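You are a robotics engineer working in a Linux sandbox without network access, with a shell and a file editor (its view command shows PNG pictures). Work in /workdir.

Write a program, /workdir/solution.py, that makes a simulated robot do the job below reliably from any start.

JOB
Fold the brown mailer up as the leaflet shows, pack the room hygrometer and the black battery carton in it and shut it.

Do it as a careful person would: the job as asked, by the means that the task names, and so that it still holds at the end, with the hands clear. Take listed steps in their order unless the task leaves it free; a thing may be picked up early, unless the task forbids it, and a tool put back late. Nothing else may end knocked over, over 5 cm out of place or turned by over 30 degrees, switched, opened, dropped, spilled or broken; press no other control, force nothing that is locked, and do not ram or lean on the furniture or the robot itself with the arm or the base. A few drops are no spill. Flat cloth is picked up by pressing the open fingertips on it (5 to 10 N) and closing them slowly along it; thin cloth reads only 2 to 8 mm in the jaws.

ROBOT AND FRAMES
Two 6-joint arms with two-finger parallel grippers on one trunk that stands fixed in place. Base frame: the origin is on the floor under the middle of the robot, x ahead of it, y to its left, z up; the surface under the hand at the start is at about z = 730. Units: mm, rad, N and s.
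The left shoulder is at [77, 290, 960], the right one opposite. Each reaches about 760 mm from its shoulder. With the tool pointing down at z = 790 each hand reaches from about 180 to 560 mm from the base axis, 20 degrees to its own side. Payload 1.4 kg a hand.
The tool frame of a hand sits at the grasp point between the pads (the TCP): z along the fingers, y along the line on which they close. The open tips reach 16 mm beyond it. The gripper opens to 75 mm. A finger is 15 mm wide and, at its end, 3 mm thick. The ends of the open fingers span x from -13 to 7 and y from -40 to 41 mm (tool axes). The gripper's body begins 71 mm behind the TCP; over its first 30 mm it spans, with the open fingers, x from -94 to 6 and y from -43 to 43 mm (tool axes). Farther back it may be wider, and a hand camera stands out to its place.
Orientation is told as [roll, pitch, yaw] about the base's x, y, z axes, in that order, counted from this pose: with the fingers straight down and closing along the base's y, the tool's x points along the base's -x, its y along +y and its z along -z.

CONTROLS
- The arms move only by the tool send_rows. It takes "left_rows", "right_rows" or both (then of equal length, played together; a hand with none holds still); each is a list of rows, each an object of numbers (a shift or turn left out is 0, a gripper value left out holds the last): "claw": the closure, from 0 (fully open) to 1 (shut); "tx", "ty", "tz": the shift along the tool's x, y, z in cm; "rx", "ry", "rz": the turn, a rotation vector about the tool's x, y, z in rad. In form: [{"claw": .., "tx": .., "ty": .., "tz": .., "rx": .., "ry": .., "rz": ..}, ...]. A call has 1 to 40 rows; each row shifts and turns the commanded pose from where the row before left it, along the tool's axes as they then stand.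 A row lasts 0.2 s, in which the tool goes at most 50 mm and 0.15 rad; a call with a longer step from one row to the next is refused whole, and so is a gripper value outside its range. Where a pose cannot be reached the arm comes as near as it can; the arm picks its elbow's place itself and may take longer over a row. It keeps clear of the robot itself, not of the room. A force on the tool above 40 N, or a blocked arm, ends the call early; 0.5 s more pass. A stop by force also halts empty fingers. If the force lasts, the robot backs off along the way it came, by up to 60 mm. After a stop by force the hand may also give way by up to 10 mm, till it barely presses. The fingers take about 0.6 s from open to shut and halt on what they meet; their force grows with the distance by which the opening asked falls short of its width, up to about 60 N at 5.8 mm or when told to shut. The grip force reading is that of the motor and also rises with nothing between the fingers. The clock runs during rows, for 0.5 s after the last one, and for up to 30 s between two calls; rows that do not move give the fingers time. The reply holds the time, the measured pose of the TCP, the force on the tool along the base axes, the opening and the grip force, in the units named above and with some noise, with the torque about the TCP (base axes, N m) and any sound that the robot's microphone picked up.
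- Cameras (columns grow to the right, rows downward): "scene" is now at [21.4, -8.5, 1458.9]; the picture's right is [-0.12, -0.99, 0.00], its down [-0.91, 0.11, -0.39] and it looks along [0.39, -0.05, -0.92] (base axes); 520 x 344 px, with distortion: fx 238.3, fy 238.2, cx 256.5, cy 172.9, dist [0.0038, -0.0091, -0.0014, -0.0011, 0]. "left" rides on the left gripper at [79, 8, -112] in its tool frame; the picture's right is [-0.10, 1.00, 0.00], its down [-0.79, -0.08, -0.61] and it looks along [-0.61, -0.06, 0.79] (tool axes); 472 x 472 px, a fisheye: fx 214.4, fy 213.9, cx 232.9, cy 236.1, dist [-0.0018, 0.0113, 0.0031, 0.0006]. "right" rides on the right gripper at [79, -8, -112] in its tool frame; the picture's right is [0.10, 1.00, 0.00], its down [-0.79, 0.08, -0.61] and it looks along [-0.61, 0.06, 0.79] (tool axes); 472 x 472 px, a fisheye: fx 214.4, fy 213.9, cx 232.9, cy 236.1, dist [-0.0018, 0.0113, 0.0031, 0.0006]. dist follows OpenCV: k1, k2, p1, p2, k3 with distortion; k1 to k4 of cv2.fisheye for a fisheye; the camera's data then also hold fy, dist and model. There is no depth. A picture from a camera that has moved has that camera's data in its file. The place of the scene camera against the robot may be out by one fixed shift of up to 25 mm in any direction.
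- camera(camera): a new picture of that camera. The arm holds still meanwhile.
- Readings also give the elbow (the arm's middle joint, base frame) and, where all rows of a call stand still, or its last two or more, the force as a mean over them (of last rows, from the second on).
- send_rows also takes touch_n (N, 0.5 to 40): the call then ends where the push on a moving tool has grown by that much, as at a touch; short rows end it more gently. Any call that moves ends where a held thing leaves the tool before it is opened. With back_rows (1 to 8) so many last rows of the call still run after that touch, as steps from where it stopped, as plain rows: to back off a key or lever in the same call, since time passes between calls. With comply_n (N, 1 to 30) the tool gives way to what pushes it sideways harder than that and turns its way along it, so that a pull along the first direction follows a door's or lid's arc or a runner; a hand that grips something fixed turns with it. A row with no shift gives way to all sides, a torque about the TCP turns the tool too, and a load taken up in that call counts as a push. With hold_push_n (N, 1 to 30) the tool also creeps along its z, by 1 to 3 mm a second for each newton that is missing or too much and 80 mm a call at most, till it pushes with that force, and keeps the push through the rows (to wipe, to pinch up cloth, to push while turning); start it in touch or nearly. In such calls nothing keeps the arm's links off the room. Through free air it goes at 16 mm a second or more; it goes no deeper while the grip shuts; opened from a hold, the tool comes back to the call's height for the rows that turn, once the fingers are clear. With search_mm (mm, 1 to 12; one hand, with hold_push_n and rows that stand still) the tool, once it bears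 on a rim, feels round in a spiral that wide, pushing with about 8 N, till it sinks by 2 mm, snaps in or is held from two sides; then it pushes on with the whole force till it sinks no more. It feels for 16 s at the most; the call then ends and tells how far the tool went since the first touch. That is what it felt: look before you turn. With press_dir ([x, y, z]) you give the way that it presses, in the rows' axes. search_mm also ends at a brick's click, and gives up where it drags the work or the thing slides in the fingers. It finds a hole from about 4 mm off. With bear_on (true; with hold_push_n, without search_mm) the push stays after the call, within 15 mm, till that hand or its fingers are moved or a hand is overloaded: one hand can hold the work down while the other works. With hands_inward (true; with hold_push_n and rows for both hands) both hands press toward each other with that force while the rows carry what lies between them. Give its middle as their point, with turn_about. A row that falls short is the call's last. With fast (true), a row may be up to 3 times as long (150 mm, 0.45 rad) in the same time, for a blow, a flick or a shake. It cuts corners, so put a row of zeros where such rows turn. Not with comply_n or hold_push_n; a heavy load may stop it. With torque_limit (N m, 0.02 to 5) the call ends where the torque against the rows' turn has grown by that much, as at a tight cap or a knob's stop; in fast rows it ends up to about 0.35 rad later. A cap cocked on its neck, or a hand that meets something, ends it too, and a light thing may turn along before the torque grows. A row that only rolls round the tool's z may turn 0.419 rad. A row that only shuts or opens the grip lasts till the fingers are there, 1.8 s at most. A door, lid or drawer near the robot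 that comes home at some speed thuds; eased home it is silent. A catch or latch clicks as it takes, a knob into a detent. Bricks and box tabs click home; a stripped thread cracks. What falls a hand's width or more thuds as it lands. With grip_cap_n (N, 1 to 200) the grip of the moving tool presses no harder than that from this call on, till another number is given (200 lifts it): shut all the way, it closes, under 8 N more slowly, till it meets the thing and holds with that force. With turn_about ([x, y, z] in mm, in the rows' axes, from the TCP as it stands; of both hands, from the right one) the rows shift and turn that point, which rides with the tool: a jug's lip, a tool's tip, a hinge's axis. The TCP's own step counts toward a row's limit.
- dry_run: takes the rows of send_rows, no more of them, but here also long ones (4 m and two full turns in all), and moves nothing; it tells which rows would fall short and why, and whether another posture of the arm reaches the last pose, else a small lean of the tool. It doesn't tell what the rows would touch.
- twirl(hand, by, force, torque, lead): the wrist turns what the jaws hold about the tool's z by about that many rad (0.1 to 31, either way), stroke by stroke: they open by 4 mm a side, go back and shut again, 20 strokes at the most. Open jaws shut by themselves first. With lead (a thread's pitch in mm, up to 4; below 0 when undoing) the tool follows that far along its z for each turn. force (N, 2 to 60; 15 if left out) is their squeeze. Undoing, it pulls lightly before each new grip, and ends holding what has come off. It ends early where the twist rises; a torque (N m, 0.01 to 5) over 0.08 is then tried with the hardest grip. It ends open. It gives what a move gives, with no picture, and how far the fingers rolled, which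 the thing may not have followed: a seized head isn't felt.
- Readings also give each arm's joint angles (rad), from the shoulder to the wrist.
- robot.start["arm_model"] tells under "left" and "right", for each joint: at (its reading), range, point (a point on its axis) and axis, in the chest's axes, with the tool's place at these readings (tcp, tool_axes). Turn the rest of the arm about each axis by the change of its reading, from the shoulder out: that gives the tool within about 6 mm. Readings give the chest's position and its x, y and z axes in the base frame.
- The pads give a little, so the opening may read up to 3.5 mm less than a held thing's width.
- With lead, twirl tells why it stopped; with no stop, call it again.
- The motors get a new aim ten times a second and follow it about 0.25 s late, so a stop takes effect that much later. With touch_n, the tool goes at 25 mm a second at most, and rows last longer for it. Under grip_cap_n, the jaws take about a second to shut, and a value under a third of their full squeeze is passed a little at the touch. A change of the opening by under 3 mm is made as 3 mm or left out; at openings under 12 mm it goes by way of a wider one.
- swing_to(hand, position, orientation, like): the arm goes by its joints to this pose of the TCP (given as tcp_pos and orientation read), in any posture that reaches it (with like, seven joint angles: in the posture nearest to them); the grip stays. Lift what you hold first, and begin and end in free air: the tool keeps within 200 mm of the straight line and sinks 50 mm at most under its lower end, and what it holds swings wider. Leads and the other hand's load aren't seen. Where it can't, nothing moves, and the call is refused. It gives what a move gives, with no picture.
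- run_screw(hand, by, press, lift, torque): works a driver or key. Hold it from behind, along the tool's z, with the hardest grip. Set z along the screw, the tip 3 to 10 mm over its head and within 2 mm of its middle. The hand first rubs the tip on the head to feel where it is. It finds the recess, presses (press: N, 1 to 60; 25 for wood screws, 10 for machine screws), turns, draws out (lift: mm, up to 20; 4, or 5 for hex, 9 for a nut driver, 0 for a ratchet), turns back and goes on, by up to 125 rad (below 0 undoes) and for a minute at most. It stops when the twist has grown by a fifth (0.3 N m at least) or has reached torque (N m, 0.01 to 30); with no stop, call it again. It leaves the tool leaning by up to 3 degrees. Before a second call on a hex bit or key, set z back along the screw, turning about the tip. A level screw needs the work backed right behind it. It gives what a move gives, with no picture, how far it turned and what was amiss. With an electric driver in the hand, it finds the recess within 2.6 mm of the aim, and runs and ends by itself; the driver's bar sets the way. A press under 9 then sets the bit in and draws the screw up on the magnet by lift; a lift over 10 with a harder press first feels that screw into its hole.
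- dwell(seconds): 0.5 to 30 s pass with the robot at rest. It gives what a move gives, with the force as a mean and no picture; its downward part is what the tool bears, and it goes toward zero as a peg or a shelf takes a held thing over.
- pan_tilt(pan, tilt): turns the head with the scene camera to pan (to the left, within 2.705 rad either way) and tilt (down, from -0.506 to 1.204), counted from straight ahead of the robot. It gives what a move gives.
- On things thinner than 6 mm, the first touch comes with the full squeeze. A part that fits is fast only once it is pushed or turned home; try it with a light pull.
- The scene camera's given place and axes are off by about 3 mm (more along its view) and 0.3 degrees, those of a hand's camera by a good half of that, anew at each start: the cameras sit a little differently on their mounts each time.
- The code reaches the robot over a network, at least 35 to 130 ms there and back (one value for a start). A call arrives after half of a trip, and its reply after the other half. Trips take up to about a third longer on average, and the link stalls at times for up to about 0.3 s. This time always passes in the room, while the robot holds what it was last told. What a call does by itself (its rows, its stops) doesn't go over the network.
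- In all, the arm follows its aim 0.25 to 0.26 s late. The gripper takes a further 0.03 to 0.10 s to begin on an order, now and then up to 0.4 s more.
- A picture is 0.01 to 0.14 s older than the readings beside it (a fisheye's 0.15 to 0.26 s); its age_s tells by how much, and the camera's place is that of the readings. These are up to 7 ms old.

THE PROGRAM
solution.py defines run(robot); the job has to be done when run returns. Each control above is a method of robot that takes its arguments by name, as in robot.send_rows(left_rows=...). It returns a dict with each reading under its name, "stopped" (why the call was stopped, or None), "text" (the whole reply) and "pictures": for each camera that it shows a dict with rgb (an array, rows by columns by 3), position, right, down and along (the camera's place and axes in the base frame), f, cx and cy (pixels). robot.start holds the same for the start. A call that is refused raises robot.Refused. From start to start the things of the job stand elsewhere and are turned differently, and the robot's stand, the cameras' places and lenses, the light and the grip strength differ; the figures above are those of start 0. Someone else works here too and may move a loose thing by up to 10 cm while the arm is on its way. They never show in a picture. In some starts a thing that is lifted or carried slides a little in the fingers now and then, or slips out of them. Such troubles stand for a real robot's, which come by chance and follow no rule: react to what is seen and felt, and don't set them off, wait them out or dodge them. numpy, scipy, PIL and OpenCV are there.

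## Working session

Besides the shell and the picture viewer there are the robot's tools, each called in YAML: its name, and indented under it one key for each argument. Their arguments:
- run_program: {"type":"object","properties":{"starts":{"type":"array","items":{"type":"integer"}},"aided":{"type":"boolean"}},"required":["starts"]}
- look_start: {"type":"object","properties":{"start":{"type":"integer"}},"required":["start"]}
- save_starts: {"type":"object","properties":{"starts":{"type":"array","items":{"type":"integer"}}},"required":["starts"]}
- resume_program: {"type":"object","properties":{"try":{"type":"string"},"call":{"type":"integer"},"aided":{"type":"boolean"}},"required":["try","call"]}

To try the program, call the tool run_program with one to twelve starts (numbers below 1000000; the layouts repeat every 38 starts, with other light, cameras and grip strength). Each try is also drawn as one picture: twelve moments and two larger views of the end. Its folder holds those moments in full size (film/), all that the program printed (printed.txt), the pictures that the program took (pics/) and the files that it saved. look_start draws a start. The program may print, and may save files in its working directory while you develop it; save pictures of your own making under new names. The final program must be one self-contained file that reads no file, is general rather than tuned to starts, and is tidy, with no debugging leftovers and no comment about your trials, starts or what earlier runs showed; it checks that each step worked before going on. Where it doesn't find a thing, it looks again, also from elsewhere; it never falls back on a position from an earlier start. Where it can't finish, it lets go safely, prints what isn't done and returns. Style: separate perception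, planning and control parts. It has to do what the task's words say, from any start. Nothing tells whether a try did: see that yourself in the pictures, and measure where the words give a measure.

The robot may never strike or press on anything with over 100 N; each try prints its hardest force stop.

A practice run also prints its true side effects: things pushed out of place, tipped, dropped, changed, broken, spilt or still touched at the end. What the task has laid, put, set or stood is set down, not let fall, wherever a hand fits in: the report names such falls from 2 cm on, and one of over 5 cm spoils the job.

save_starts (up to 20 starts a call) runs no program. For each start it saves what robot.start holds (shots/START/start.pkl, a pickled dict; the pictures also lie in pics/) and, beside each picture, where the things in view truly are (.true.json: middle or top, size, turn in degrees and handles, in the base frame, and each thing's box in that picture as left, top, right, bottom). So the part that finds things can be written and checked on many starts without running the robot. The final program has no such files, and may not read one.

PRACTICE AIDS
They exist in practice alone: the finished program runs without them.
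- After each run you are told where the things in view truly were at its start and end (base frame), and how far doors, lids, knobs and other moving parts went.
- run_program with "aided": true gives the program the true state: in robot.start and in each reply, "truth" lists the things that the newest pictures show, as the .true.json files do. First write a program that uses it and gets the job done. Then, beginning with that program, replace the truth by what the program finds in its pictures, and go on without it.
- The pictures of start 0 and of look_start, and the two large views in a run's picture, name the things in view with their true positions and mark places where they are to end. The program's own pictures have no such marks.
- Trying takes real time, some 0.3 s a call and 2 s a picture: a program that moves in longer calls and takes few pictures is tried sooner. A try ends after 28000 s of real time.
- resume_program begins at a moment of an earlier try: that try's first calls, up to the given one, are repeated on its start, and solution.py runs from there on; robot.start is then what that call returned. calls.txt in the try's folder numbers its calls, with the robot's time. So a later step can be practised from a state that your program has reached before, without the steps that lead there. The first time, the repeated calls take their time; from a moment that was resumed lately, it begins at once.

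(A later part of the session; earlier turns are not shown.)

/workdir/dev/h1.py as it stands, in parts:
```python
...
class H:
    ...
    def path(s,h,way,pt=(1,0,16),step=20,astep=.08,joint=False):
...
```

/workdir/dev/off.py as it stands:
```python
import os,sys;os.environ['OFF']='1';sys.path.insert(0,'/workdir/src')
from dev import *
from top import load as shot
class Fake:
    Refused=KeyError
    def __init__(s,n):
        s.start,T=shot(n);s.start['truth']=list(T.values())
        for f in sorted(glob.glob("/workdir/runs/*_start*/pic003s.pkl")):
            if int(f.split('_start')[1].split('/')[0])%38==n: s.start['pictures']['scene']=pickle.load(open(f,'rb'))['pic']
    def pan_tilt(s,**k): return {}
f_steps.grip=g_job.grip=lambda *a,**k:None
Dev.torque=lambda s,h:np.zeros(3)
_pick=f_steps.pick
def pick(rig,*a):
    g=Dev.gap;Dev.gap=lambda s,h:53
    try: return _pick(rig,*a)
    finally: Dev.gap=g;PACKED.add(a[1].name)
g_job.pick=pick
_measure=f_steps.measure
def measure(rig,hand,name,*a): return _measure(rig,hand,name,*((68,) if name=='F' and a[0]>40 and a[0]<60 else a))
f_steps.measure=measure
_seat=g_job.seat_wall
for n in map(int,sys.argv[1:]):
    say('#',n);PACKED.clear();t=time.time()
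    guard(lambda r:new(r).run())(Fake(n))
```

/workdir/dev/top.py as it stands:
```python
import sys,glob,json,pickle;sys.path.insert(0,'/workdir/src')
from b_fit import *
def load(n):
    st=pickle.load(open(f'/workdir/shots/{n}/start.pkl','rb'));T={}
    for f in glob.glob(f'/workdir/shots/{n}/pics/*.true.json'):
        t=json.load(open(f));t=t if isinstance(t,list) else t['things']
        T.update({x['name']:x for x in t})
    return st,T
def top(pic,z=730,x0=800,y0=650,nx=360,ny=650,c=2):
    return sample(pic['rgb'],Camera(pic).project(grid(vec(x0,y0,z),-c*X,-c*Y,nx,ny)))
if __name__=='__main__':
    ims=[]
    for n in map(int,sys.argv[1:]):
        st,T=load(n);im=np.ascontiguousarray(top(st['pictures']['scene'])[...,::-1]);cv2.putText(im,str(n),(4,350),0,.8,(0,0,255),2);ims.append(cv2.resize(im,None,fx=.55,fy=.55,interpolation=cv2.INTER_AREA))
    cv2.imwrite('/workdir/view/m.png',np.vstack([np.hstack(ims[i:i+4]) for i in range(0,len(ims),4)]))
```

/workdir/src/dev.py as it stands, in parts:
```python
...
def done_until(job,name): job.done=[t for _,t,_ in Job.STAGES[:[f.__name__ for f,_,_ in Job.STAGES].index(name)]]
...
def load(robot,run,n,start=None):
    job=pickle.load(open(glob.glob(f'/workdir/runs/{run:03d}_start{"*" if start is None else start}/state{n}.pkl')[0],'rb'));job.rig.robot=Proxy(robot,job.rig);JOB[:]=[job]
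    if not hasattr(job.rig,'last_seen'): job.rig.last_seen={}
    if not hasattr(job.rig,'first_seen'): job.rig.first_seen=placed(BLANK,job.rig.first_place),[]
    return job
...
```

```bash
cd /workdir && sed -n 340,670p src/f_steps.py
```

```text
def lift_outer_wall(rig, hand):
    """Sets the lowest crease of a side wall whose other creases are bent already."""
    name = hand[0] + "o"
    reach_under(rig, hand, 195, 150, -8)
    keys = [push_on(name, {}, angle, *at(hand, 150, -8, 0)[:2]) for angle in (25, 45, 65, 80, 92)]
    rig.move(hand, *(Key(p, force=5 * way) for p, way in keys), rest=4)
    rig.move(hand, Key(at(hand, 200, -8, 25), force=NO_FORCE))
    rig.belief.expect(8, **{name: 48})


def watch_wall(rig, hand, guesses=({},)):
    """The angles of a side wall's three creases, seen from beside it."""
    rig.approach(hand, hover(at(hand, 260, -8, 55), roll_key(hand, 0).axes), guesses=guesses)
    return [rig.belief.folds[name] for name in side_wall(hand, 0, 0, 0)]


def come_behind(rig, hand, key):
    rig.trim(hand, Key(key.p + at(hand, 40, 0, 5), key.axes, gap=key.gap, tip=key.tip), Key(key.p))


def roll_flat_wall(rig, hand, reached):
    """Rolls a side wall whose upper creases are still stiff, from the angle that it has reached."""
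    holder = OTHER[hand]
    if reached < 25:
        reach_under(rig, hand, 240, 215, -8)
    else:
        come_behind(rig, hand, roll_key(hand, reached - 12))
    level = Key(*rig.aim(holder), rig.force(holder))
    rig.move(holder, tilted(rig, holder, -3, 10))
    for angles in ((20, 40, 60), (80, 100, 120), (140, 155, 170), (185, 200), (215, 230), (245, 260)):
        if angles[-1] > reached:
            rig.belief.expect(5, **rolled_folds(hand, angles[-1]))
            rig.move(hand, *(roll_key(hand, angle) for angle in angles if angle > reached - 10))
            check_edge(rig, hand)
    rig.move(holder, level)


def roll_bent_wall(rig, hand, outer):
    """Rolls a side wall that has been rolled before and has sprung back."""
    come_behind(rig, hand, prop_key(hand, outer - 12))
    rig.move(hand, *(prop_key(hand, angle, 4) for angle in np.linspace(outer, 90, 4)))
    for angles in ((175, 190), (205, 220), (235, 250)):
        rig.belief.expect(5, **rolled_folds(hand, angles[-1]))
        rig.move(hand, *(curl_key(hand, angle) for angle in angles))
        check_edge(rig, hand)


def check_edge(rig, hand):
    if rig.gap(hand) > rig.arms[hand].gap + 15:
        raise Trouble(f"the {hand} wall is caught edge on")


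def roll_wall(rig, hand):
    """Rolls a side wall over the ears, from however it lies, while the other hand holds the box down."""
    untouched = max(rig.belief.folds[name] for name in side_wall(hand, 0, 0, 0)) < 10
    outer, top, inner = watch_wall(rig, hand, [{}] if untouched else [{}, *fold_choices(hand[0] + "o")])
    if top + inner < 45:
        return roll_flat_wall(rig, hand, outer + top + inner)
    if outer < 35:
        lift_outer_wall(rig, hand)
        outer = watch_wall(rig, hand)[0]
    roll_bent_wall(rig, hand, outer)


def seat_wall(rig, hand):
    """Squeezes the rolled wall flat, then strokes it down in a light grip until its tabs click into the bottom."""
    clicks = rig.clicks
    rig.move(hand, Key(at(hand, 100, -8, 18), wall_grip(hand).axes, NO_FORCE, 28, TIP, rows=2))
    for _ in range(4):
        for _ in range(4):
            rig.move(hand, Key(force=NO_FORCE), Key(gap=22, rows=2), wall_grip(hand, z=18), Key(gap=0, rows=4), rest=3, grip_cap_n=200)
            if rig.gap(hand) < 10.5:
                break
        if rig.gap(hand) > 20:
            raise Trouble(f"the {hand} wall does not fold flat")
        rig.move(hand, Key(rig.where(hand)[0]), rest=3, grip_cap_n=7)
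        for _ in range(3):
            if rig.squeeze(hand) > 20 and rig.clicks == clicks:
                rig.move(hand, Key(gap=14, rows=2), Key(gap=0), rest=5, grip_cap_n=9)
        for force in (8, 14, 19):
            if rig.clicks == clicks:
                rig.move(hand, Key(force=-force * UP), rest=3)
        if rig.clicks > clicks:
            return rig.belief.expect(3, **side_wall(hand, 90, 82, 98))
    raise Trouble(f"the {hand} wall did not click in")


def roll_in(rig, hand, tries=3):
    """Rolls and seats a side wall. After trouble the other hand holds on while this one starts again."""
    try:
        roll_wall(rig, hand)
        seat_wall(rig, hand)
    except Trouble:
        withdraw(rig, hand)
        rig.belief.expect(9, **{name: 0.57 * rig.belief.folds[name] for name in side_wall(hand, 0, 0, 0)})
        if tries == 1:
            raise
        check_back(rig, hand)
        roll_in(rig, hand, tries - 1)


def hold_wall(rig, hand):
    key = wall_grip(hand)
    rig.approach(hand, hover(key.p - 95 * key.axes[:, 2], key.axes))
    rig.trim(hand, Key(key.p, gap=36), Key(gap=0, rows=3), rest=3, grip_cap_n=200)
    grip(rig, hand, 5, 12)
    rig.move(hand, Key(force=-8 * UP))


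def leave_wall(rig, hand):
    rig.move(hand, Key(force=NO_FORCE), Key(gap=40, rows=4), wall_grip(hand, z=110), Key(gap=OPEN), rest=2, grip_cap_n=200)
    rig.belief.disturb(3, 1)
    rig.see(hand)


def spot_item(rig, name, item, *likely, picture=None):
    """Looks for an item: with the scene camera on the whole table, with a hand's around a likely place."""
    height, picture = item.size[2], picture or rig.picture(name)
    if name in SIDE:
        top = rig.top_view(name, picture, (*(likely[0][:2] - 150), height), 2, (150, 150))
    else:
        top = rig.top_view(name, picture, (*WHOLE_TABLE[0][:2], height), *WHOLE_TABLE[1:])
    spot = item.find(top, range(-180, 180, 10), likely)
    spot = spot if spot is None else item.find(top, spot[2] + np.arange(-8, 9, 2), [spot])
    if spot is not None:
        rig.last_seen[item.name] = spot
    return spot


def find_item(rig, item):
    """Looks for an item from the head, then from the hands over the box and the table."""
    for pan in (0, 0.3, -0.3):
        rig.robot.pan_tilt(pan=pan, tilt=1.1)
        spot = spot_item(rig, "scene", item, rig.belief.place, rig.last_seen.get(item.name, rig.belief.place))
        if spot is not None:
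            return spot
    for y in (rig.belief.place[1], 230, -230, 400, -400):
        hand = "left" if y > 0 else "right"
        overlook(rig, hand, 300, y)
        spot = spot_item(rig, hand, item, vec(400, y, 0))
        rig.park(hand)
        if spot is not None:
            return spot
    raise Trouble(f"the {item.name} was not found")


def in_box_frame(belief, spot):
    return vec(*(belief.axes.T @ (vec(*spot[:2], TABLE_Z) - belief.origin))[:2], spot[2] - belief.place[2])


def pick(rig, hand, item, spot):
    """Picks an item up from a spot on the table. Returns the hand's outward lean."""
    target = in_box_frame(rig.belief, spot)
    spin, out, width = grasp_choice(rig.belief, hand, item, target)

    def above(height):
        return hover(vec(*target[:2], height), grasp_axes(hand, target[2] + spin, out))

    for height in (90, 40, 40, 40):
        rig.move(hand, above(height))
        rig.trim(hand)
        seen = spot_item(rig, hand, item, spot)
        if seen is None or norm((seen - spot)[:2]) > 30 or abs(wrapped(seen[2] - spot[2])) > 30:
            raise Trouble(f"the {item.name} is not where it was")
        spot, target = seen, in_box_frame(rig.belief, seen)
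        if height < 50 and norm((rig.where(hand)[0] - target)[:2]) < 7:
            break
    rig.move(hand, above(30), Key(above(2).p, pace=10), Key(force=-4 * UP), rest=2)
    floor = vec(*target[:2], rig.where(hand)[0][2])
    if floor[2] > 12:
        raise Trouble(f"a finger came down on the {item.name}")
    rig.move(hand, Key(floor + 2 * UP, force=NO_FORCE))
    rig.move(hand, Key(gap=0), rest=6, grip_cap_n=12)
    rig.laden = hand
    rig.move(hand, Key(floor + 35 * UP, pace=10), carrying=True)
    if abs(rig.gap(hand) - width) > 6:
        raise Trouble(f"the {item.name} was missed")
    return out


def put_in(rig, hand, item, out):
    """Carries the held item low over the table and round the lid's wing, lifts it over the side wall and sets it down."""
    above = set_down_key(hand, out, 84, item.size[1])
    wide, beside, entry = (at(hand, u, above.p[1], z) for u, z in ((275, 35), (200, 35), (175, 84)))
    for _ in range(3):
        p = rig.aim(hand)[0]
        p = at(hand, max(275, -SIDE[hand] * p[0]), *p[1:])
        p = p + rig.belief.axes.T @ X * max(0, 320 - (rig.belief.origin + rig.belief.axes @ p)[0])
        rig.move(hand, Key(p), Key(wide, above.axes, swing=True), Key(beside), Key(entry), carrying=True)
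        rig.search()
        rig.look(hand)
        if norm(rig.where(hand)[0] - entry) < 20:
            break
    rig.trim(hand, above, carrying=True)
    set_down(rig, hand, above.p)
    rig.move(hand, above, Key(gap=OPEN), grip_cap_n=200)


def set_down(rig, hand, above):
    """Lowers the held item till it stands, then loosens the jaws."""
    floor = above * vec(1, 1, 0)
    rig.move(hand, Key(floor + 20 * UP), Key(floor + 4 * UP, pace=8), Key(force=-4 * UP), rest=2, carrying=True)
    rig.move(hand, Key(rig.where(hand)[0], force=NO_FORCE), Key(gap=rig.gap(hand) + 12, rows=3), rest=2)
    rig.laden = None


def nudge(rig, hand, item, spot):
    """Slides an item that lies in the box away from the walls, under the shut fingertips."""
    start = vec(*np.clip(spot[:2], (-80, -42), (80, 42)), CARD + item.size[2])
    way, axes = set_down_key(hand, 0, 0, item.size[1]).p - vec(*spot[:2], 0), sided(hand, 90, 5)
    rig.approach(hand, Key(start + 75 * UP), hover(at(hand, 220, -10, 110), axes))
    rig.trim(hand, Key(gap=0, rows=3), Key(start + 8 * UP), Key(start, pace=4), Key(force=-4 * UP),
             Key(start + way, force=2 * unit(way) - 4 * UP, pace=5), rest=3)
    rig.move(hand, Key(force=NO_FORCE), Key(start + way + 75 * UP), Key(gap=OPEN))


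def hold_lid(rig, hand):
    key = lid_grip(hand, rig.belief.folds)
    rig.approach(hand, hover(key.p - 105 * key.axes[:, 2], key.axes))
    rig.trim(hand, lid_grip(hand, rig.belief.folds), Key(gap=0, rows=4), rest=2, grip_cap_n=200)
    grip(rig, hand)
    rig.move(hand, Key(force=-10 * UP))


def fold_wing(rig, hand):
    """Folds a wing right onto the lid, which the other hand holds; it springs back to square.
    The fingertip aims a little ahead of where it has got to, and pushes the harder the more it lags."""
    name, start = hand[0] + "w", wing_key(hand, rig.belief.folds, -25)
    rig.approach(hand, hover(start.p - 70 * start.axes[:, 2], start.axes))
    folds, angle, force = rig.belief.folds, -10, 3.0
    rig.trim(hand, Key(gap=0, rows=3), wing_key(hand, folds, -25))
    for _ in range(24):
        goal = min(angle + 22, 180)
        rig.move(hand, wing_key(hand, folds, goal, force))
        angle = wing_angle(hand, folds, rig.where(hand)[0])
        force = np.clip(force + 0.08 * (goal - angle), 0, 13)
        if angle > 165:
            rig.move(hand, wing_key(hand, folds, 180, 6), rest=2)
            break
    rig.move(hand, *(wing_key(hand, folds, back) for back in (140, 115, 90, 65) if back < angle), Key(at(hand, 150, 10, 210)),
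             Key(gap=OPEN, rows=2))
    rig.belief.disturb(4, 2)
    rig.belief.expect(4, **{name: 94, "L": folds["L"] + 1})
    if rig.see(hand, [{}, {name: 75}]).support(name) < 0.3:
        rig.belief.expect(8, **{name: 50})
    return rig.belief.folds[name]


def hold_wing(rig, hand):
    """Holds the box and its lid by a wing."""
    rig.approach(hand, wing_hover(hand, rig.belief.folds), wing_hover(hand, rig.belief.folds, 110))
    rig.trim(hand, Key(wing_grip(hand, rig.belief.folds).p, gap=40), Key(gap=0, rows=4), rest=2, grip_cap_n=200)
    grip(rig, hand)
    rig.move(hand, Key(force=-8 * UP))
    rig.belief.expect(3, **{hand[0] + "w": 91})
    rig.belief.disturb(3, 2)


def leave_wing(rig, hand):
    folds = rig.belief.folds
    rig.move(hand, Key(force=NO_FORCE), Key(gap=50, rows=4), Key(wing_hover(hand, folds).p), Key(wing_hover(hand, folds, 150).p))
    rig.park(hand)


def lid_angle(belief):
    return belief.folds["L"] + belief.folds["B"] - 90


def crease_tuck(rig, hand):
    """Takes the tuck flap by its faces and bends it forward, while the other hand holds the box."""
    def key(tuck, gap=0.0):
        return crease_key(hand, lid_angle(rig.belief), tuck, gap)

    first = rig.belief.folds["T"]
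    start = key(first, OPEN)
    rig.approach(hand, hover(start.p - 45 * start.axes[:, 2], start.axes, start.tip))
    rig.trim(hand, key(first, 40), key(first, 20), key(first, 10), key(first), rest=3, grip_cap_n=200)
    grip(rig, hand)
    keys = [key(tuck) for tuck in range(int(first) + 6, 96, 6) if rig.reaches(hand, key(tuck))]
    rig.move(hand, *keys, rest=3)
    rig.move(hand, *keys[:5:-1])
    let_go(rig, hand)
    rig.belief.expect(8, T=42)


def wedge_tuck(rig, hand):
    """Presses the tuck flap under with one fingertip till the other finger backs the lid."""
    def landing(height):
        key = wedge_key(hand, lid_angle(rig.belief), rig.belief.folds["T"], 0, OPEN)
        return hover(key.p + height * UP, key.axes, key.tip)

    rig.approach(hand, landing(30), Key(rig.aim(hand)[0] + 45 * UP))
    lid, first = lid_angle(rig.belief), rig.belief.folds["T"]
    rig.trim(hand, Key(landing(0).p, pace=10))
    for share in (0.1, 0.2, 0.35, 0.5, 0.65, 0.8, 0.9, 1):
        tuck = first + share * (120 - first)
        rig.follow(hand, wedge_key(hand, lid, tuck, -12 * share, np.interp(tuck, (70, 120), (30, 0)),
                                   np.interp(share, (0, 0.3), (0, 3))))
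    rig.follow(hand, wedge_key(hand, lid, 120, -12, 0, 3), rest=3)
    rig.belief.expect(5, L=lid, T=117)


def swing_lid(rig, hand):
    """Swings the wedged lid down till the tuck flap is behind the front wall, then rolls the hand up onto it."""
    rig.arms[hand].bias *= 0.4
    rig.move(hand, *(wedge_key(hand, lid, 120, lid - 26, 0, 2) for lid in (13, 20, 27, 34, 41, 48, 55, 62, 68, 74)), rest=2)
    axes, gap = rig.aim(hand)[1], rig.gap(hand)
    p = rig.aim(hand, finger(axes, gap, UP))[0]
    rig.move(hand, *(Key(p, about(X, lean) @ sided(hand, 90, 25), -3 * UP, gap + wider, finger(axes, gap + wider, UP), rows=2)
                     for lean, wider in ((42, 0), (35, 0), (28, 3), (21, 7), (14, 14), (8, 24))))
    rig.belief.expect(5, L=78, T=100)


def press_lid(rig, hand, force):
    """Presses the lid home with the fingertip that is over it. Returns whether it is then seen to be shut."""
    p = rig.aim(hand)[0] * vec(1, 1, 0)
    rig.move(hand, Key(p - 4 * Y + 68 * UP, force=-5 * UP, pace=5), rest=2)
    rig.move(hand, Key(force=-force * UP), rest=3)
    rig.move(hand, Key(force=NO_FORCE), Key(p + 150 * UP, gap=OPEN), rest=3)
    picture = rig.picture(hand)
    rig.belief.disturb(6, 3)
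    rig.belief.expect(2, L=90, T=90)
    rig.look(hand, picture=picture)
    return slit_shows(rig.top_view(hand, picture, (*(rig.belief.place[:2] - 160), WALL + 2), 2, (160, 160)), rig.belief.place, hand)
```

```bash
cd /workdir && grep '== mark\|!!' runs/118_start74/log.txt | head -30; (PC=8 CL=4 timeout 500 python3 dev/off.py 33 2>&1 | tail -20)
```

```text
== mark 0 survey 0,0,0 t0
== mark 3 raise_front 442,28,-136 t3
== mark 74   pinch_front 445,-19,-91 t114
== mark 93   pinch_front 439,-18,-90 t146
== mark 112   pinch_front 437,-18,-89 t178
== mark 130   pinch_front 438,-18,-89 t208
== mark 148 set_front 438,-19,-89 t236
== mark 161   press_front 415,-16,-89 t260
== mark 173 first_ears 414,-18,-89 t284
== mark 201 second_ears 411,-14,-89 t339
== mark 236 first_wall 392,-15,-90 t418
== mark 250   clamp_ears 399,-24,-90 t451
== mark 264   roll_wall 396,-16,-91 t476
== mark 279   seat_wall 396,-16,-91 t503
== mark 288 second_wall 397,-20,-92 t527
== mark 292   roll_wall 398,-21,-91 t533
== mark 307   seat_wall 397,-23,-92 t561
== mark 315 pack_hygrometer 399,-26,-92 t577
!! Trouble in packing the hygrometer: the room hygrometer is not where it was ['pack_hygrometer:143', 'pack:139', 'pick:498']
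== mark 337 pack_hygrometer 401,-23,-92 t615
== mark 354   put_in 398,-22,-92 t636
!! Trouble in packing the hygrometer: the mailer was not found ['pack_hygrometer:143', 'pack:130', 'search:264']
!! Trouble in packing the hygrometer: the mailer was not found ['take_stock:73', 'search:264']
!! Trouble in packing the hygrometer: the mailer was not found ['take_stock:73', 'search:264']
!! Not done: packing the hygrometer; packing the battery carton; folding the lid's wings; shutting the lid 
# 33
carry:132 PANEL -1 body L -64,22,14
hold_wing:590 clear 34,173,1 -97,-5,134
wedge_tuck:636 PANEL 7 body T 0,31,175
wedge_tuck:638 PANEL 7 body T 0,31,175
leave_wing:600 clear 32,48,1 -247,-3,135
   slit True
!! The mailer is folded, packed and shut. 
END 257 lt=0 lo=0 li=0 rfe=-0 lbe=0 ro=0 F=0 rt=0 lfe=-0 ri=0 rbe=0 lw=0
```

```bash
cd /workdir && cat src/dev.py | sed -n 1,181p; cat dev/full.py
```

```text
"""development hooks: logging against the truth, marks, offline check"""
import os,sys,glob,pickle,traceback,time
from g_job import *
import g_job,f_steps,e_control,b_fit
sys.path.insert(0,'/workdir/dev');import coll
OFF=bool(os.environ.get('OFF'))
K=Key
np.set_printoptions(precision=1,suppress=True,linewidth=200)
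SHORT={'front wall':'F','back wall':'B','lid':'L','tuck flap':'T'}
for a,b in (('left','l'),('right','r')):
    SHORT.update({a+' front ear':b+'fe',a+' back ear':b+'be',a+' outer wall':b+'o',a+' wall top':b+'t',a+' inner wall':b+'i',a+' lid wing':b+'w'})
KNOWN='time_s,left_tcp_pos,left_orientation,left_force,left_mean force,left_wrist_torque,left_finger_gap,left_finger_force,left_joint angles,left_elbow,chest position,chest axes'.split(',')+['head pan, tilt']
def f3(v): return ','.join(str(int(round(x))) for x in v)
def say(*a): print(*a) if OFF else print(*a,file=open('log.txt','a'))
def site():
    fr=[f for f in traceback.extract_stack() if os.path.basename(f.filename) in('f_steps.py','g_job.py','solution.py','x.py')]
    return f'{fr[-1].name[:11]}:{fr[-1].lineno}' if fr else ''
def draw(view,x,scale=2):
    folds=folds_of(x);ev=Evidence(view,x,folds,2);cam=view.placed(x);R,t=panel_frames(folds)
    im=cv2.resize(view.rgb[...,::-1],None,fx=scale,fy=scale,interpolation=cv2.INTER_CUBIC)
    for i,f,rr in zip(ev.strokes,ev.flat,ev.likeness):
        uv=(cam.project(np.array([f-STROKE_HALF[i]*.4,f+STROKE_HALF[i]*.4])@R[STROKE_PANEL[i]].T+t[STROKE_PANEL[i]])+.5)*scale-.5;v=rr[3:6].max()
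        cv2.line(im,*(tuple(np.round(a*16).astype(int)) for a in uv),(255,0,0) if v==UNSEEN else (0,200,0) if v>.4 else (0,0,255),1,cv2.LINE_AA,4)
    return im
def hand_points(gap):
    P=[];L=[]
    for z in (-71,-86,-101,-130,-160):
        for a in np.arange(16)*np.pi/8:
            c,n=np.cos(a),np.sin(a);m=max(abs(c),abs(n))**(.6 if z>-110 else 0);P.append((-44+(50 if z>-110 else 38)*c/m,(43 if z>-110 else 38)*n/m,z));L.append('body')
    for x in np.linspace(-85,0,5):
        for y in (-25,0,25): P.append((x,y,-71));L.append('body')
    for t in np.linspace(0,1,7): P.append((-10+t*95,0,-150+t*30));L.append('cam')
    for d in np.array(np.meshgrid(*[(-13,13)]*3)).reshape(3,-1).T: P.append(vec(88,0,-120)+d);L.append('cam')
    for z in (16,0,-20,-32,-45,-58):
        for x in np.linspace(6,max(-5+(z-16)*1.0,-85),5):
            for sg in(-1,1):
                for th in (0,min(3+.23*(16-z),44-gap/2) ): P.append((x,sg*(gap/2+th),z));L.append('fin')
    return np.array(P,float),np.array(L)
OUT={n:np.array(PANELS[n][1],np.float32) for n in NAMES}
def clearance(p,R,gap,folds,fingers):
    P,L=hand_points(gap)
    if not fingers: P,L=P[L!='fin'],L[L!='fin']
    W=p+P@R.T;T,S=panel_frames(folds);best=(W[:,2].min(),L[W[:,2].argmin()],'table')
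    for k,n in enumerate(NAMES):
        loc=(W-S[k])@T[k]
        for i in np.flatnonzero(np.abs(loc[:,2])<12):
            d=np.hypot(max(0,-cv2.pointPolygonTest(OUT[n],(float(loc[i,0]),float(loc[i,1])),True)),loc[i,2])-1.4
            if d<best[0]: best=(d,L[i],n)
    return best
def arm_clearance(rig,hand,q,folds):
    P=chain(hand,q)[2];shift=rig.belief.true_pose(hand,q)[0]-chain(hand,q)[0];C=np.r_[np.linspace(P[2],P[3],8),np.linspace(P[3],P[4],3)]+shift
    W=(C-rig.belief.origin)@rig.belief.axes;T,S=panel_frames(folds);best=(99,'','')
    for k,n in enumerate(NAMES):
        loc=(W-S[k])@T[k]
        for i in np.flatnonzero(np.abs(loc[:,2])<70):
            best=min(best,(np.hypot(max(0,-cv2.pointPolygonTest(OUT[n],(float(loc[i,0]),float(loc[i,1])),True)),loc[i,2])-40,'arm',n))
    return best
class Proxy:
    """counts calls and keeps the truth"""
    def __init__(s,robot,rig): s.robot,s.rig,s.start,s.Refused=robot,rig,robot.start,getattr(robot,'Refused',Exception)
    def __getattr__(s,name):
        def call(**kw):
            s.rig.n+=1;r=getattr(s.robot,name)(**kw);s.rig.truth(r);return r
        return call
FITS=[]
_init=Fit.__init__
def _spy(self,view,*a): _init(self,view,*a);FITS.append((self,view))
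Fit.__init__=_spy
class Sure:
    def support(s,*n): return 1
class Dev(Rig):
    def __init__(s,robot):
        s.n=0;s.ang={};s.things={};s.shown={};s.tb=None;s.at='';s.hands=[];s.clear=vec(99,99,99);s.truth(robot.start);Rig.__init__(s,Proxy(robot,s))
    def truth(s,r):
        got=r.get('truth') or []
        for t in got:
            s.things[t['name']]=t
            if t['name']=='brown mailer': s.tb=t
            elif 'now' in t and t['name'].startswith('brown'): s.ang[SHORT[t['name'][13:]]]=t['now']
        names={SHORT.get(t['name'][13:]):t for t in got if 'now' in t}
        for e,w in (('fe','F'),('be','B')):
            for k in ('l'+e,'r'+e):
                if w not in names and k in names and abs(names[k]['now']-90)<12 and 'axis' in names[k]: s.ang[w]=round(deg(np.arctan2(abs(names[k]['axis'][2]),np.hypot(*names[k]['axis'][:2]))),1)
    def state(s):
        if not s.tb: return ''
        b=s.belief.axes.T@(np.array(s.tb['centre'])-s.belief.origin);new={k:round(v) for k,v in s.ang.items()}
        o=f" box{f3(b)},y{wrapped(s.tb['yaw']-deg(s.belief.mean[2])):.0f}"+(f",t{s.tb['tilt']} " if s.tb['tilt'] else ' ')+' '.join(f'{k}={v}' for k,v in sorted(new.items()) if abs(v-s.shown.get(k,0))>1)
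        s.shown.update({k:v for k,v in new.items() if abs(v-s.shown.get(k,0))>1})
        for name,t in s.things.items():
            if not name.startswith(('brown','goal')) and 'centre' in t:
                c=np.array([*t['centre'],t.get('yaw',0)],float);old=s.shown.setdefault(name,c)
                if norm(c[:3]-old[:3])>4 or abs(wrapped(c[3]-old[3]))>4:
                    s.shown[name]=c;o+=f" [{name[-6:]} {f3(s.belief.axes.T@(c[:3]-s.belief.origin))},y{wrapped(c[3]-s.belief.place[2]):.0f}"+(f",t{t['tilt']}]" if t.get('tilt') else ']')
        return o
    def play(s,keys,**kw):
        s.clear=vec(999,999,999);s.pan=(99,'','');lead=Arm.lead;swing=any(k[-1].swing for k in keys.values())
        def spy(arm,*a):
            o=lead(arm,*a);qc={h:A.loaded+A.drift*joint_play(chain(h,A.wanted)[2]) for h,A in s.arms.items()}
            s.clear=np.minimum(s.clear,[trunk_gap(arm.hand,*chain(arm.hand,qc[arm.hand])[:2])[0],coll.darm(qc['left'],qc['right']),100*joint_margin(qc[arm.hand])])
            if OFF and os.environ.get('PC'): s.pan=min(s.pan,clearance(*s.in_box(arm.hand,a[0],np.zeros(3)),arm.gap,s.belief.folds,swing),arm_clearance(s,arm.hand,a[0],s.belief.folds))
            return o
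        Arm.lead=spy
        try: Rig.play(s,keys,**kw)
        finally: Arm.lead=lead
    def send(s,rows,options):
        if OFF:
            s.n+=1;s.clicks+=1
            for h,A in s.arms.items(): A.q=A.wanted;s.reply[h+'_finger_gap']=max(A.gap,3)
            if min(s.clear*vec(1,1,2))<float(os.environ.get('CL',5)): say(site(),'clear',f3(s.clear),*(f3(s.where(h)[0]) for h in rows))
            if s.pan[0]<float(os.environ.get('PC',6)): say(site(),'PANEL',round(s.pan[0]),*s.pan[1:],*(f3(s.where(h)[0]) for h in rows))
            return
        s.hands=list(rows);s.at=site();return Rig.send(s,rows,options)
    def read(s,r):
        Rig.read(s,r);o=f'{s.n} {s.at}'
        with open('joints.pkl','ab') as f:
            for h in s.hands: A=s.arms[h];pickle.dump((s.n,s.at,h,A.wanted,A.loaded,A.drift,A.q,A.force,r[h+'_force'],solve_joints(h,*A.command)),f)
        note=[l[:400 if "reach" in l else 60] for l in r['text'].split('\n') if not (l.split(':')[0].replace('right','left') in KNOWN or 'joints allow' in l or 'stops so far' in l)]
        for h in s.hands:
            (p,R),(p1,R1)=s.where(h),s.aim(h);a=deg(rotvec_of(R@R1.T))
            o+=f" {h[0]} {f3(p)} e{f3(p-p1)}"+(f" r{f3(a)}" if norm(a)>3 else '')+f" F{f3(s.belief.axes.T@r[h+'_force'])} g{r[h+'_finger_gap']:.0f}"+(f"/{r[h+'_finger_force']:.0f}" if r[h+'_finger_force']>2 else '')
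        say(o+s.state(),f'CLEAR {f3(s.clear)}' if min(s.clear)<3 else '',note or '')
    def picture(s,name):
        if OFF: return s.robot.start['pictures'][name]
        picture=Rig.picture(s,name)
        pickle.dump(dict(name=name,pic=picture,at=site(),reply={k:v for k,v in s.reply.items() if k!='pictures'},belief=s.belief,arms=s.arms,ang=s.ang,tb=s.tb,things=s.things),open(f'pic{s.n:03d}{name[0]}.pkl','wb'));return picture
    def look(s,name,guesses=({},),picture=None,places=None):
        if OFF:
            if places: s.belief.mean[:3]=*s.tb['centre'][:2],rad(s.tb['yaw'])
            return Sure()
        sd=np.sqrt(np.diag(s.belief.covariance))[s.belief.FOLD];FITS.clear();t=time.process_time();ok=Rig.look(s,name,guesses,picture,places);f=s.belief.folds
        fit,view=max(FITS,key=lambda p:p[0].score())
        say(f"{s.n} LOOK {name[0]} q{fit.quality:.2f}{'' if ok else ' BAD'} c{fit.cost:.0f} n{len(fit.found)}"+(f" s{f3([p[0].score() for p in FITS[:5]])}" if len(FITS)>1 else '')+(f" tip {f3(s.where(name)[0])}" if name in SIDE else f' at {f3(s.belief.place)}')+s.state(),*(f'{k}~{f[k]:.0f}({s.ang.get(k,0):.0f})'+(f'/{fit.support(k):.1f}' if d>4.5 or k[1:]=='w' else '') for k,d in zip(FOLDS,sd) if d>3.9 or abs(f[k]-s.ang.get(k,f[k]))>4+3*(k[-1]=='e')))
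        cv2.imwrite(f'fit{s.n:03d}{name[0]}.jpg',draw(view,fit.x))
        return ok
def mark(job,tag):
    rig=job.rig
    if OFF: return say('==',tag,f3(rig.belief.place)) if os.environ.get('V') else None
    robot,reply=rig.robot,rig.reply;rig.robot=None;rig.reply={k:v for k,v in reply.items() if k!='pictures'}
    pickle.dump(job,open(f'state{rig.n}.pkl','wb'));rig.robot,rig.reply=robot,reply;say('== mark',rig.n,tag,f3(rig.belief.place),f"t{reply['time_s']:.0f}")
JOB=[]
def done_until(job,name): job.done=[t for _,t,_ in Job.STAGES[:[f.__name__ for f,_,_ in Job.STAGES].index(name)]]
def report(text):
    e=sys.exc_info()[1];say('!!',text[:200],[f'{f.name}:{f.lineno}' for f in traceback.extract_tb(e.__traceback__)[1:] if 'dev.py' not in f.filename][:4] if e else '')
Job.report=staticmethod(report)
def load(robot,run,n,start=None):
    job=pickle.load(open(glob.glob(f'/workdir/runs/{run:03d}_start{"*" if start is None else start}/state{n}.pkl')[0],'rb'));job.rig.robot=Proxy(robot,job.rig);JOB[:]=[job]
    if not hasattr(job.rig,'last_seen'): job.rig.last_seen={}
    if not hasattr(job.rig,'first_seen'): job.rig.first_seen=placed(BLANK,job.rig.first_place),[]
    return job
def new(robot):
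    job=Job(Dev(robot));JOB[:]=[job];return job
def marked(f,name):
    def g(*a,**k):
        mark(JOB[0],name);return f(*a,**k)
    g.__name__=name;return g
Job.STAGES=[(marked(f,f.__name__),t,u) for f,t,u in Job.STAGES]
for name in 'pinch_front press_front wedge_tuck clamp_ears crease_tuck swing_lid fold_wing put_in'.split(): setattr(g_job,name,marked(getattr(g_job,name),'  '+name))
for name in 'roll_wall seat_wall'.split(): setattr(f_steps,name,marked(getattr(f_steps,name),'  '+name))
PACKED=set()
_spot=f_steps.spot_item
_slit=f_steps.slit_shows
def slit(*a):
    r=OFF or _slit(*a);say('   slit',r);return r
f_steps.slit_shows=slit
def spot(rig,name,item,*near,picture=None):
    t=rig.things.get(item.name)
    if OFF: return vec(*t['centre'][:2],t['yaw']) if item.name not in PACKED else vec(*(rig.belief.origin+rig.belief.axes@vec(0,-7,0))[:2],rig.belief.place[2]+90)
    p=_spot(rig,name,item,*near,picture=picture)
    say(f"{rig.n} SPOT {name[0]} {item.name[-6:]}",*(['none'] if p is None else [f3(p),f"off {f3(p[:2]-t['centre'][:2])},y{wrapped(p[2]-t['yaw'],180):.0f}" if t else '']));return p
f_steps.spot_item=g_job.spot_item=spot
_best=Needs.best_place
def best(self,table,belief):
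    cost,place=_best(self,table,belief)
    if not OFF or os.environ.get('V') or cost>25: say(f'   {site()} place {f3(place)} cost {self.table_cost(table,place):.0f}+{self.reach_cost(belief,place):.0f} here {f3(belief.place)} {self.table_cost(table,belief.place):.0f}+{self.reach_cost(belief,belief.place):.0f} edge {table.edge:.0f}')
    return cost,place
Needs.best_place=best
def guard(f):
    def run(robot):
        try: f(robot);say('END',JOB[0].rig.n,' '.join(f'{k}={v:.0f}' for k,v in JOB[0].rig.ang.items()))
        except Exception as e: say('EXC',repr(e)[:200],[f'{f.name}:{f.lineno}' for f in traceback.extract_tb(e.__traceback__)[1:] if 'dev.py' not in f.filename])
    return run
import sys; sys.path.insert(0,'/workdir/src')
from dev import *
@guard
def run(robot):
    new(robot).run()
```

```bash
cd /workdir && cat > solution.py <<'E'
import sys; sys.path.insert(0,'/workdir/src')
from dev import *
@guard
def run(robot):
    job=load(robot,118,337,74); done_until(job,'pack_hygrometer'); job.run()
E
cp -r src src_bak_0330
```

```text
(no output)
```

resume_program:
  try: "118_start74"
  call: 337
  aided: true

```text
start 74: the program ran to its end; ended at 861 s after 126 calls; force stops 0; side effects: none; picture: runs/121_start74/film.png
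truly, at the start (base frame, mm): brown mailer middle [454.0, 24.0, 731.0], turned -136.0 degrees; room hygrometer middle [491.0, 297.0, 740.0], turned -106.0 degrees; brown mailer inside top [457.0, 21.0, 733.0], turned -136.0 degrees; black battery carton middle [458.0, -345.0, 738.0], turned 143.0 degrees; brown mailer right inner wall middle [304.0, -121.0, 731.0], turned to 0.0 degrees (shut 90.0, open 0.0); brown mailer right wall top middle [328.0, -97.0, 731.0], turned to 0.0 degrees (shut 90.0, open 0.0); brown mailer right outer wall middle [353.0, -73.0, 731.0], turned to 0.0 degrees (shut 90.0, open 0.0); brown mailer right front ear middle [290.0, 0.0, 731.0], turned to -0.0 degrees (shut 90.0, open 0.0); brown mailer right back ear middle [424.0, -139.0, 731.0], turned to 0.0 degrees (shut 90.0, open 0.0); brown mailer right lid wing middle [503.0, -201.0, 731.0], turned to 0.0 degrees (shut 90.0, open 0.0); brown mailer front wall middle [386.0, 95.0, 731.0], turned to 0.0 degrees (shut 90.0, open 0.0); brown mailer back wall middle [522.0, -46.0, 731.0], turned to -0.0 degrees (shut 90.0, open 0.0); brown mailer lid middle [589.0, -116.0, 731.0], turned to 0.0 degrees (shut 90.0, open 0.0); shield roof middle [545.0, 448.0, 738.0], turned -90.0 degrees; spacer middle [534.0, 550.0, 743.0], turned -90.0 degrees; brown mailer left outer wall middle [555.0, 122.0, 731.0], turned to 0.0 degrees (shut 90.0, open 0.0)
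truly, at the end (base frame, mm): brown mailer middle [406.0, -19.0, 731.0], turned -93.0 degrees; room hygrometer middle [397.0, 26.0, 743.0], turned 177.0 degrees; black battery carton middle [392.0, -67.0, 741.0], turned 175.0 degrees; blue plug middle [524.0, -500.0, 736.0], turned 0.0 degrees; spacer middle [534.0, 550.0, 743.0], turned -90.0 degrees; shield roof middle [545.0, 448.0, 738.0], turned -90.0 degrees; red plug middle [563.0, -528.0, 736.0], turned 0.0 degrees; spacer middle [578.0, 550.0, 743.0], turned -90.0 degrees; yellow plug middle [602.0, -500.0, 736.0], turned 0.0 degrees; brown mailer right wall top middle [400.0, -124.0, 795.0], turned to 80.9 degrees (shut 90.0, open 0.0); right peg strip middle [600.0, 550.0, 736.0], turned -90.0 degrees; shield base middle [565.0, 660.0, 787.0], turned -90.0 degrees; thumb nut middle [618.0, 480.0, 737.0], turned -90.0 degrees; brown mailer right outer wall middle [399.0, -127.0, 763.0], turned to 89.6 degrees (shut 90.0, open 0.0); thumb nut middle [618.0, 420.0, 737.0], turned -90.0 degrees; spacer middle [622.0, 550.0, 743.0], turned -90.0 degrees
truly, parts that move: brown mailer right inner wall turns from 90 (shut) to 0 (open) degrees: 0 at the start, 0 to 110.2 on the way, 98.3 at the end; brown mailer right wall top turns from 90 (shut) to 0 (open) degrees: 0 at the start, 0 to 98.9 on the way, 80.9 at the end; brown mailer right outer wall turns from 90 (shut) to 0 (open) degrees: 0 at the start, 0 to 90.4 on the way, 89.6 at the end; brown mailer right front ear turns from 90 (shut) to 0 (open) degrees: -0 at the start, -23.1 to 171.6 on the way, 89.6 at the end; brown mailer right back ear turns from 90 (shut) to 0 (open) degrees: 0 at the start, 0 to 172 on the way, 89.6 at the end; brown mailer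 right lid wing turns from 90 (shut) to 0 (open) degrees: 0 at the start, 0 to 172 on the way, 94.2 at the end; brown mailer front wall turns from 90 (shut) to 0 (open) degrees: 0 at the start, 0 to 146.8 on the way, 89.2 at the end; brown mailer back wall turns from 90 (shut) to 0 (open) degrees: -0 at the start, -0.3 to 91.2 on the way, 91.2 at the end
```

```bash
cd /workdir && cut -c1-220 runs/121_start74/log.txt | head -50; grep '!!\|EXC\|END' runs/121_*/log.txt
```

```text
== mark 337 pack_hygrometer 401,-23,-92 t615
338 pack:131 l -498,-146,240 e1,-1,0 F1,-2,-1 g74 r 460,-118,239 e-1,-1,-1 F-3,-3,-2 g75 box-2,0,1,y-0   
339 LOOK s q0.77 c0 n89 at 398,-22,-92 box-1,2,1,y-0 
341 SPOT s ometer 524,228,-104 off 3,1,y2
342 pick:499 l -251,115,87 e2,-3,-3 F-2,-5,0 g74 box-1,2,1,y-0   
343 pick:500 l -252,122,93 e1,4,3 F0,-2,-2 g74 box-1,2,1,y-0   
344 SPOT l ometer 520,224,-108 off -1,-3,y-2
345 pick:499 l -251,109,34 e-2,-5,-6 F0,-1,1 g74 box-1,2,1,y-0   
346 pick:500 l -250,119,42 e-1,5,2 F0,2,-1 g74 box-1,2,1,y-0   
347 SPOT l ometer 518,220,-106 off -3,-7,y0
348 pick:499 l -249,110,35 e-3,-2,-5 F0,3,0 g74 box-1,2,1,y-0   
349 pick:500 l -246,111,38 e-1,-1,-2 F-1,1,-2 g74 box-1,2,1,y-0   
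350 SPOT l ometer 518,220,-108 off -3,-7,y-2
351 pick:507 l -247,105,-4 e-2,-7,-6 F0,2,7 g74 box-1,2,1,y-0   
352 pick:511 l -247,114,0 e-2,2,2 F-1,0,-1 g74 box-1,2,1,y-0   
353 pick:512 l -246,118,0 e-1,6,3 F0,2,0 g54/14 box-1,2,1,y-0   
354 pick:514 l -248,109,25 e-3,-3,-6 F0,0,-3 g54/13 box-1,2,1,y-0  [ometer -255,107,35,y-14,t2]  
== mark 354   put_in 398,-22,-92 t637
355 put_in:528 l -176,-8,82 e-1,-1,-2 F0,2,-3 g54/14 box-1,2,1,y-0  [ometer -183,-4,92,y-88,t5]  
356 LOOK s q0.75 c0 n86 at 399,-22,-92 box-2,2,1,y-0 
357 LOOK l q0.60 c8 n30 tip -174,-3,82 box0,7,1,y-0 
358 put_in:533 l -37,-8,82 e0,-1,-2 F-2,-2,0 g54/14 box0,7,1,y-0  [ometer -44,-5,91,y-89,t6]  
359 set_down:541 l -36,-10,6 e1,-3,2 F0,1,6 g54/13 box0,7,2,y-0  [ometer -45,-5,16,y-89,t6]  
360 set_down:542 l -35,-7,9 e1,3,3 F1,1,-1 g66 box0,2,1,y1  [ometer -45,-8,13,y-89]  
361 put_in:535 l -37,-6,84 e0,1,0 F0,1,-2 g75 box0,2,1,y1   
362 pack:131 l -496,-143,240 e0,-1,0 F1,0,-3 g75 r 462,-108,239 e-1,0,-1 F1,4,1 g75 box0,2,1,y1   
363 LOOK s q0.76 c0 n90 at 391,-20,-91 box0,5,1,y-0 
365 SPOT s ometer 392,28,-180 off 5,3,y1
== mark 365 pack_carton 391,-20,-91 t657
366 pack:131 l -497,-129,239 e1,0,-1 F2,-2,-2 g75 r 461,-114,239 e-1,0,-1 F2,2,1 g75 box0,5,1,y-0   
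367 LOOK s q0.75 c0 n90 at 391,-20,-91 box0,5,1,y-0 
369 SPOT s carton 452,-340,134 off -6,5,y-9
370 pick:499 r 317,67,90 e-2,1,0 F0,-3,0 g75 box0,5,1,y-0   
371 pick:500 r 319,67,88 e0,1,-2 F0,2,1 g75 box0,5,1,y-0   
372 SPOT r carton 456,-348,142 off -2,-3,y-1
373 pick:499 r 325,64,35 e-2,-6,-5 F0,0,2 g75 box0,5,1,y-0   
374 pick:500 r 326,74,40 e-2,3,0 F0,-1,-2 g75 box0,5,1,y-0   
375 SPOT r carton 456,-346,146 off -2,-1,y3
376 pick:507 r 323,65,-2 e-2,-5,-4 F-1,-1,8 g75 box0,5,1,y-0  [spacer -572,134,13,y1]  
377 pick:511 r 325,71,1 e0,1,1 F-1,0,-1 g75 box0,5,1,y-0   
378 pick:512 r 325,74,2 e0,4,2 F0,2,1 g52/14 box0,5,1,y-0   
379 pick:514 r 324,66,29 e-1,-5,-4 F0,-1,-3 g52/14 box0,5,1,y-0  [carton 324,68,35,y-124,t2]  
== mark 379   put_in 391,-20,-91 t677
380 put_in:528 r 176,-10,82 e1,-3,-2 F0,0,-2 g52/14 box0,5,1,y-0  [carton 177,-8,88,y-91,t5]  
381 LOOK s q0.71 c0 n80 at 390,-19,-91 box1,6,1,y0 
382 LOOK r q0.64 c5 n19 tip 178,-6,83 box2,6,1,y1 
383 put_in:533 r 46,-9,80 e0,-2,-4 F2,-2,-1 g52/14 box2,6,1,y1  [carton 49,-6,85,y-92,t6]  
384 set_down:541 r 48,-12,9 e2,-5,5 F1,0,10 g52/14 box2,6,1,y1  [carton 50,-7,14,y-92,t5]  
385 set_down:542 r 46,-9,12 e-1,4,3 F0,2,-1 g64 box3,2,1,y-1   
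386 put_in:535 r 47,-5,85 e1,2,1 F0,0,-2 g75 box3,2,1,y-1   
!! The mailer is folded, packed and shut. 
END 463 ri=98 rt=81 ro=90 rfe=90 rbe=90 rw=94 F=89 B=91 L=91 lo=90 lfe=90 lt=82 li=98 lbe=90 lw=90 T=89
```

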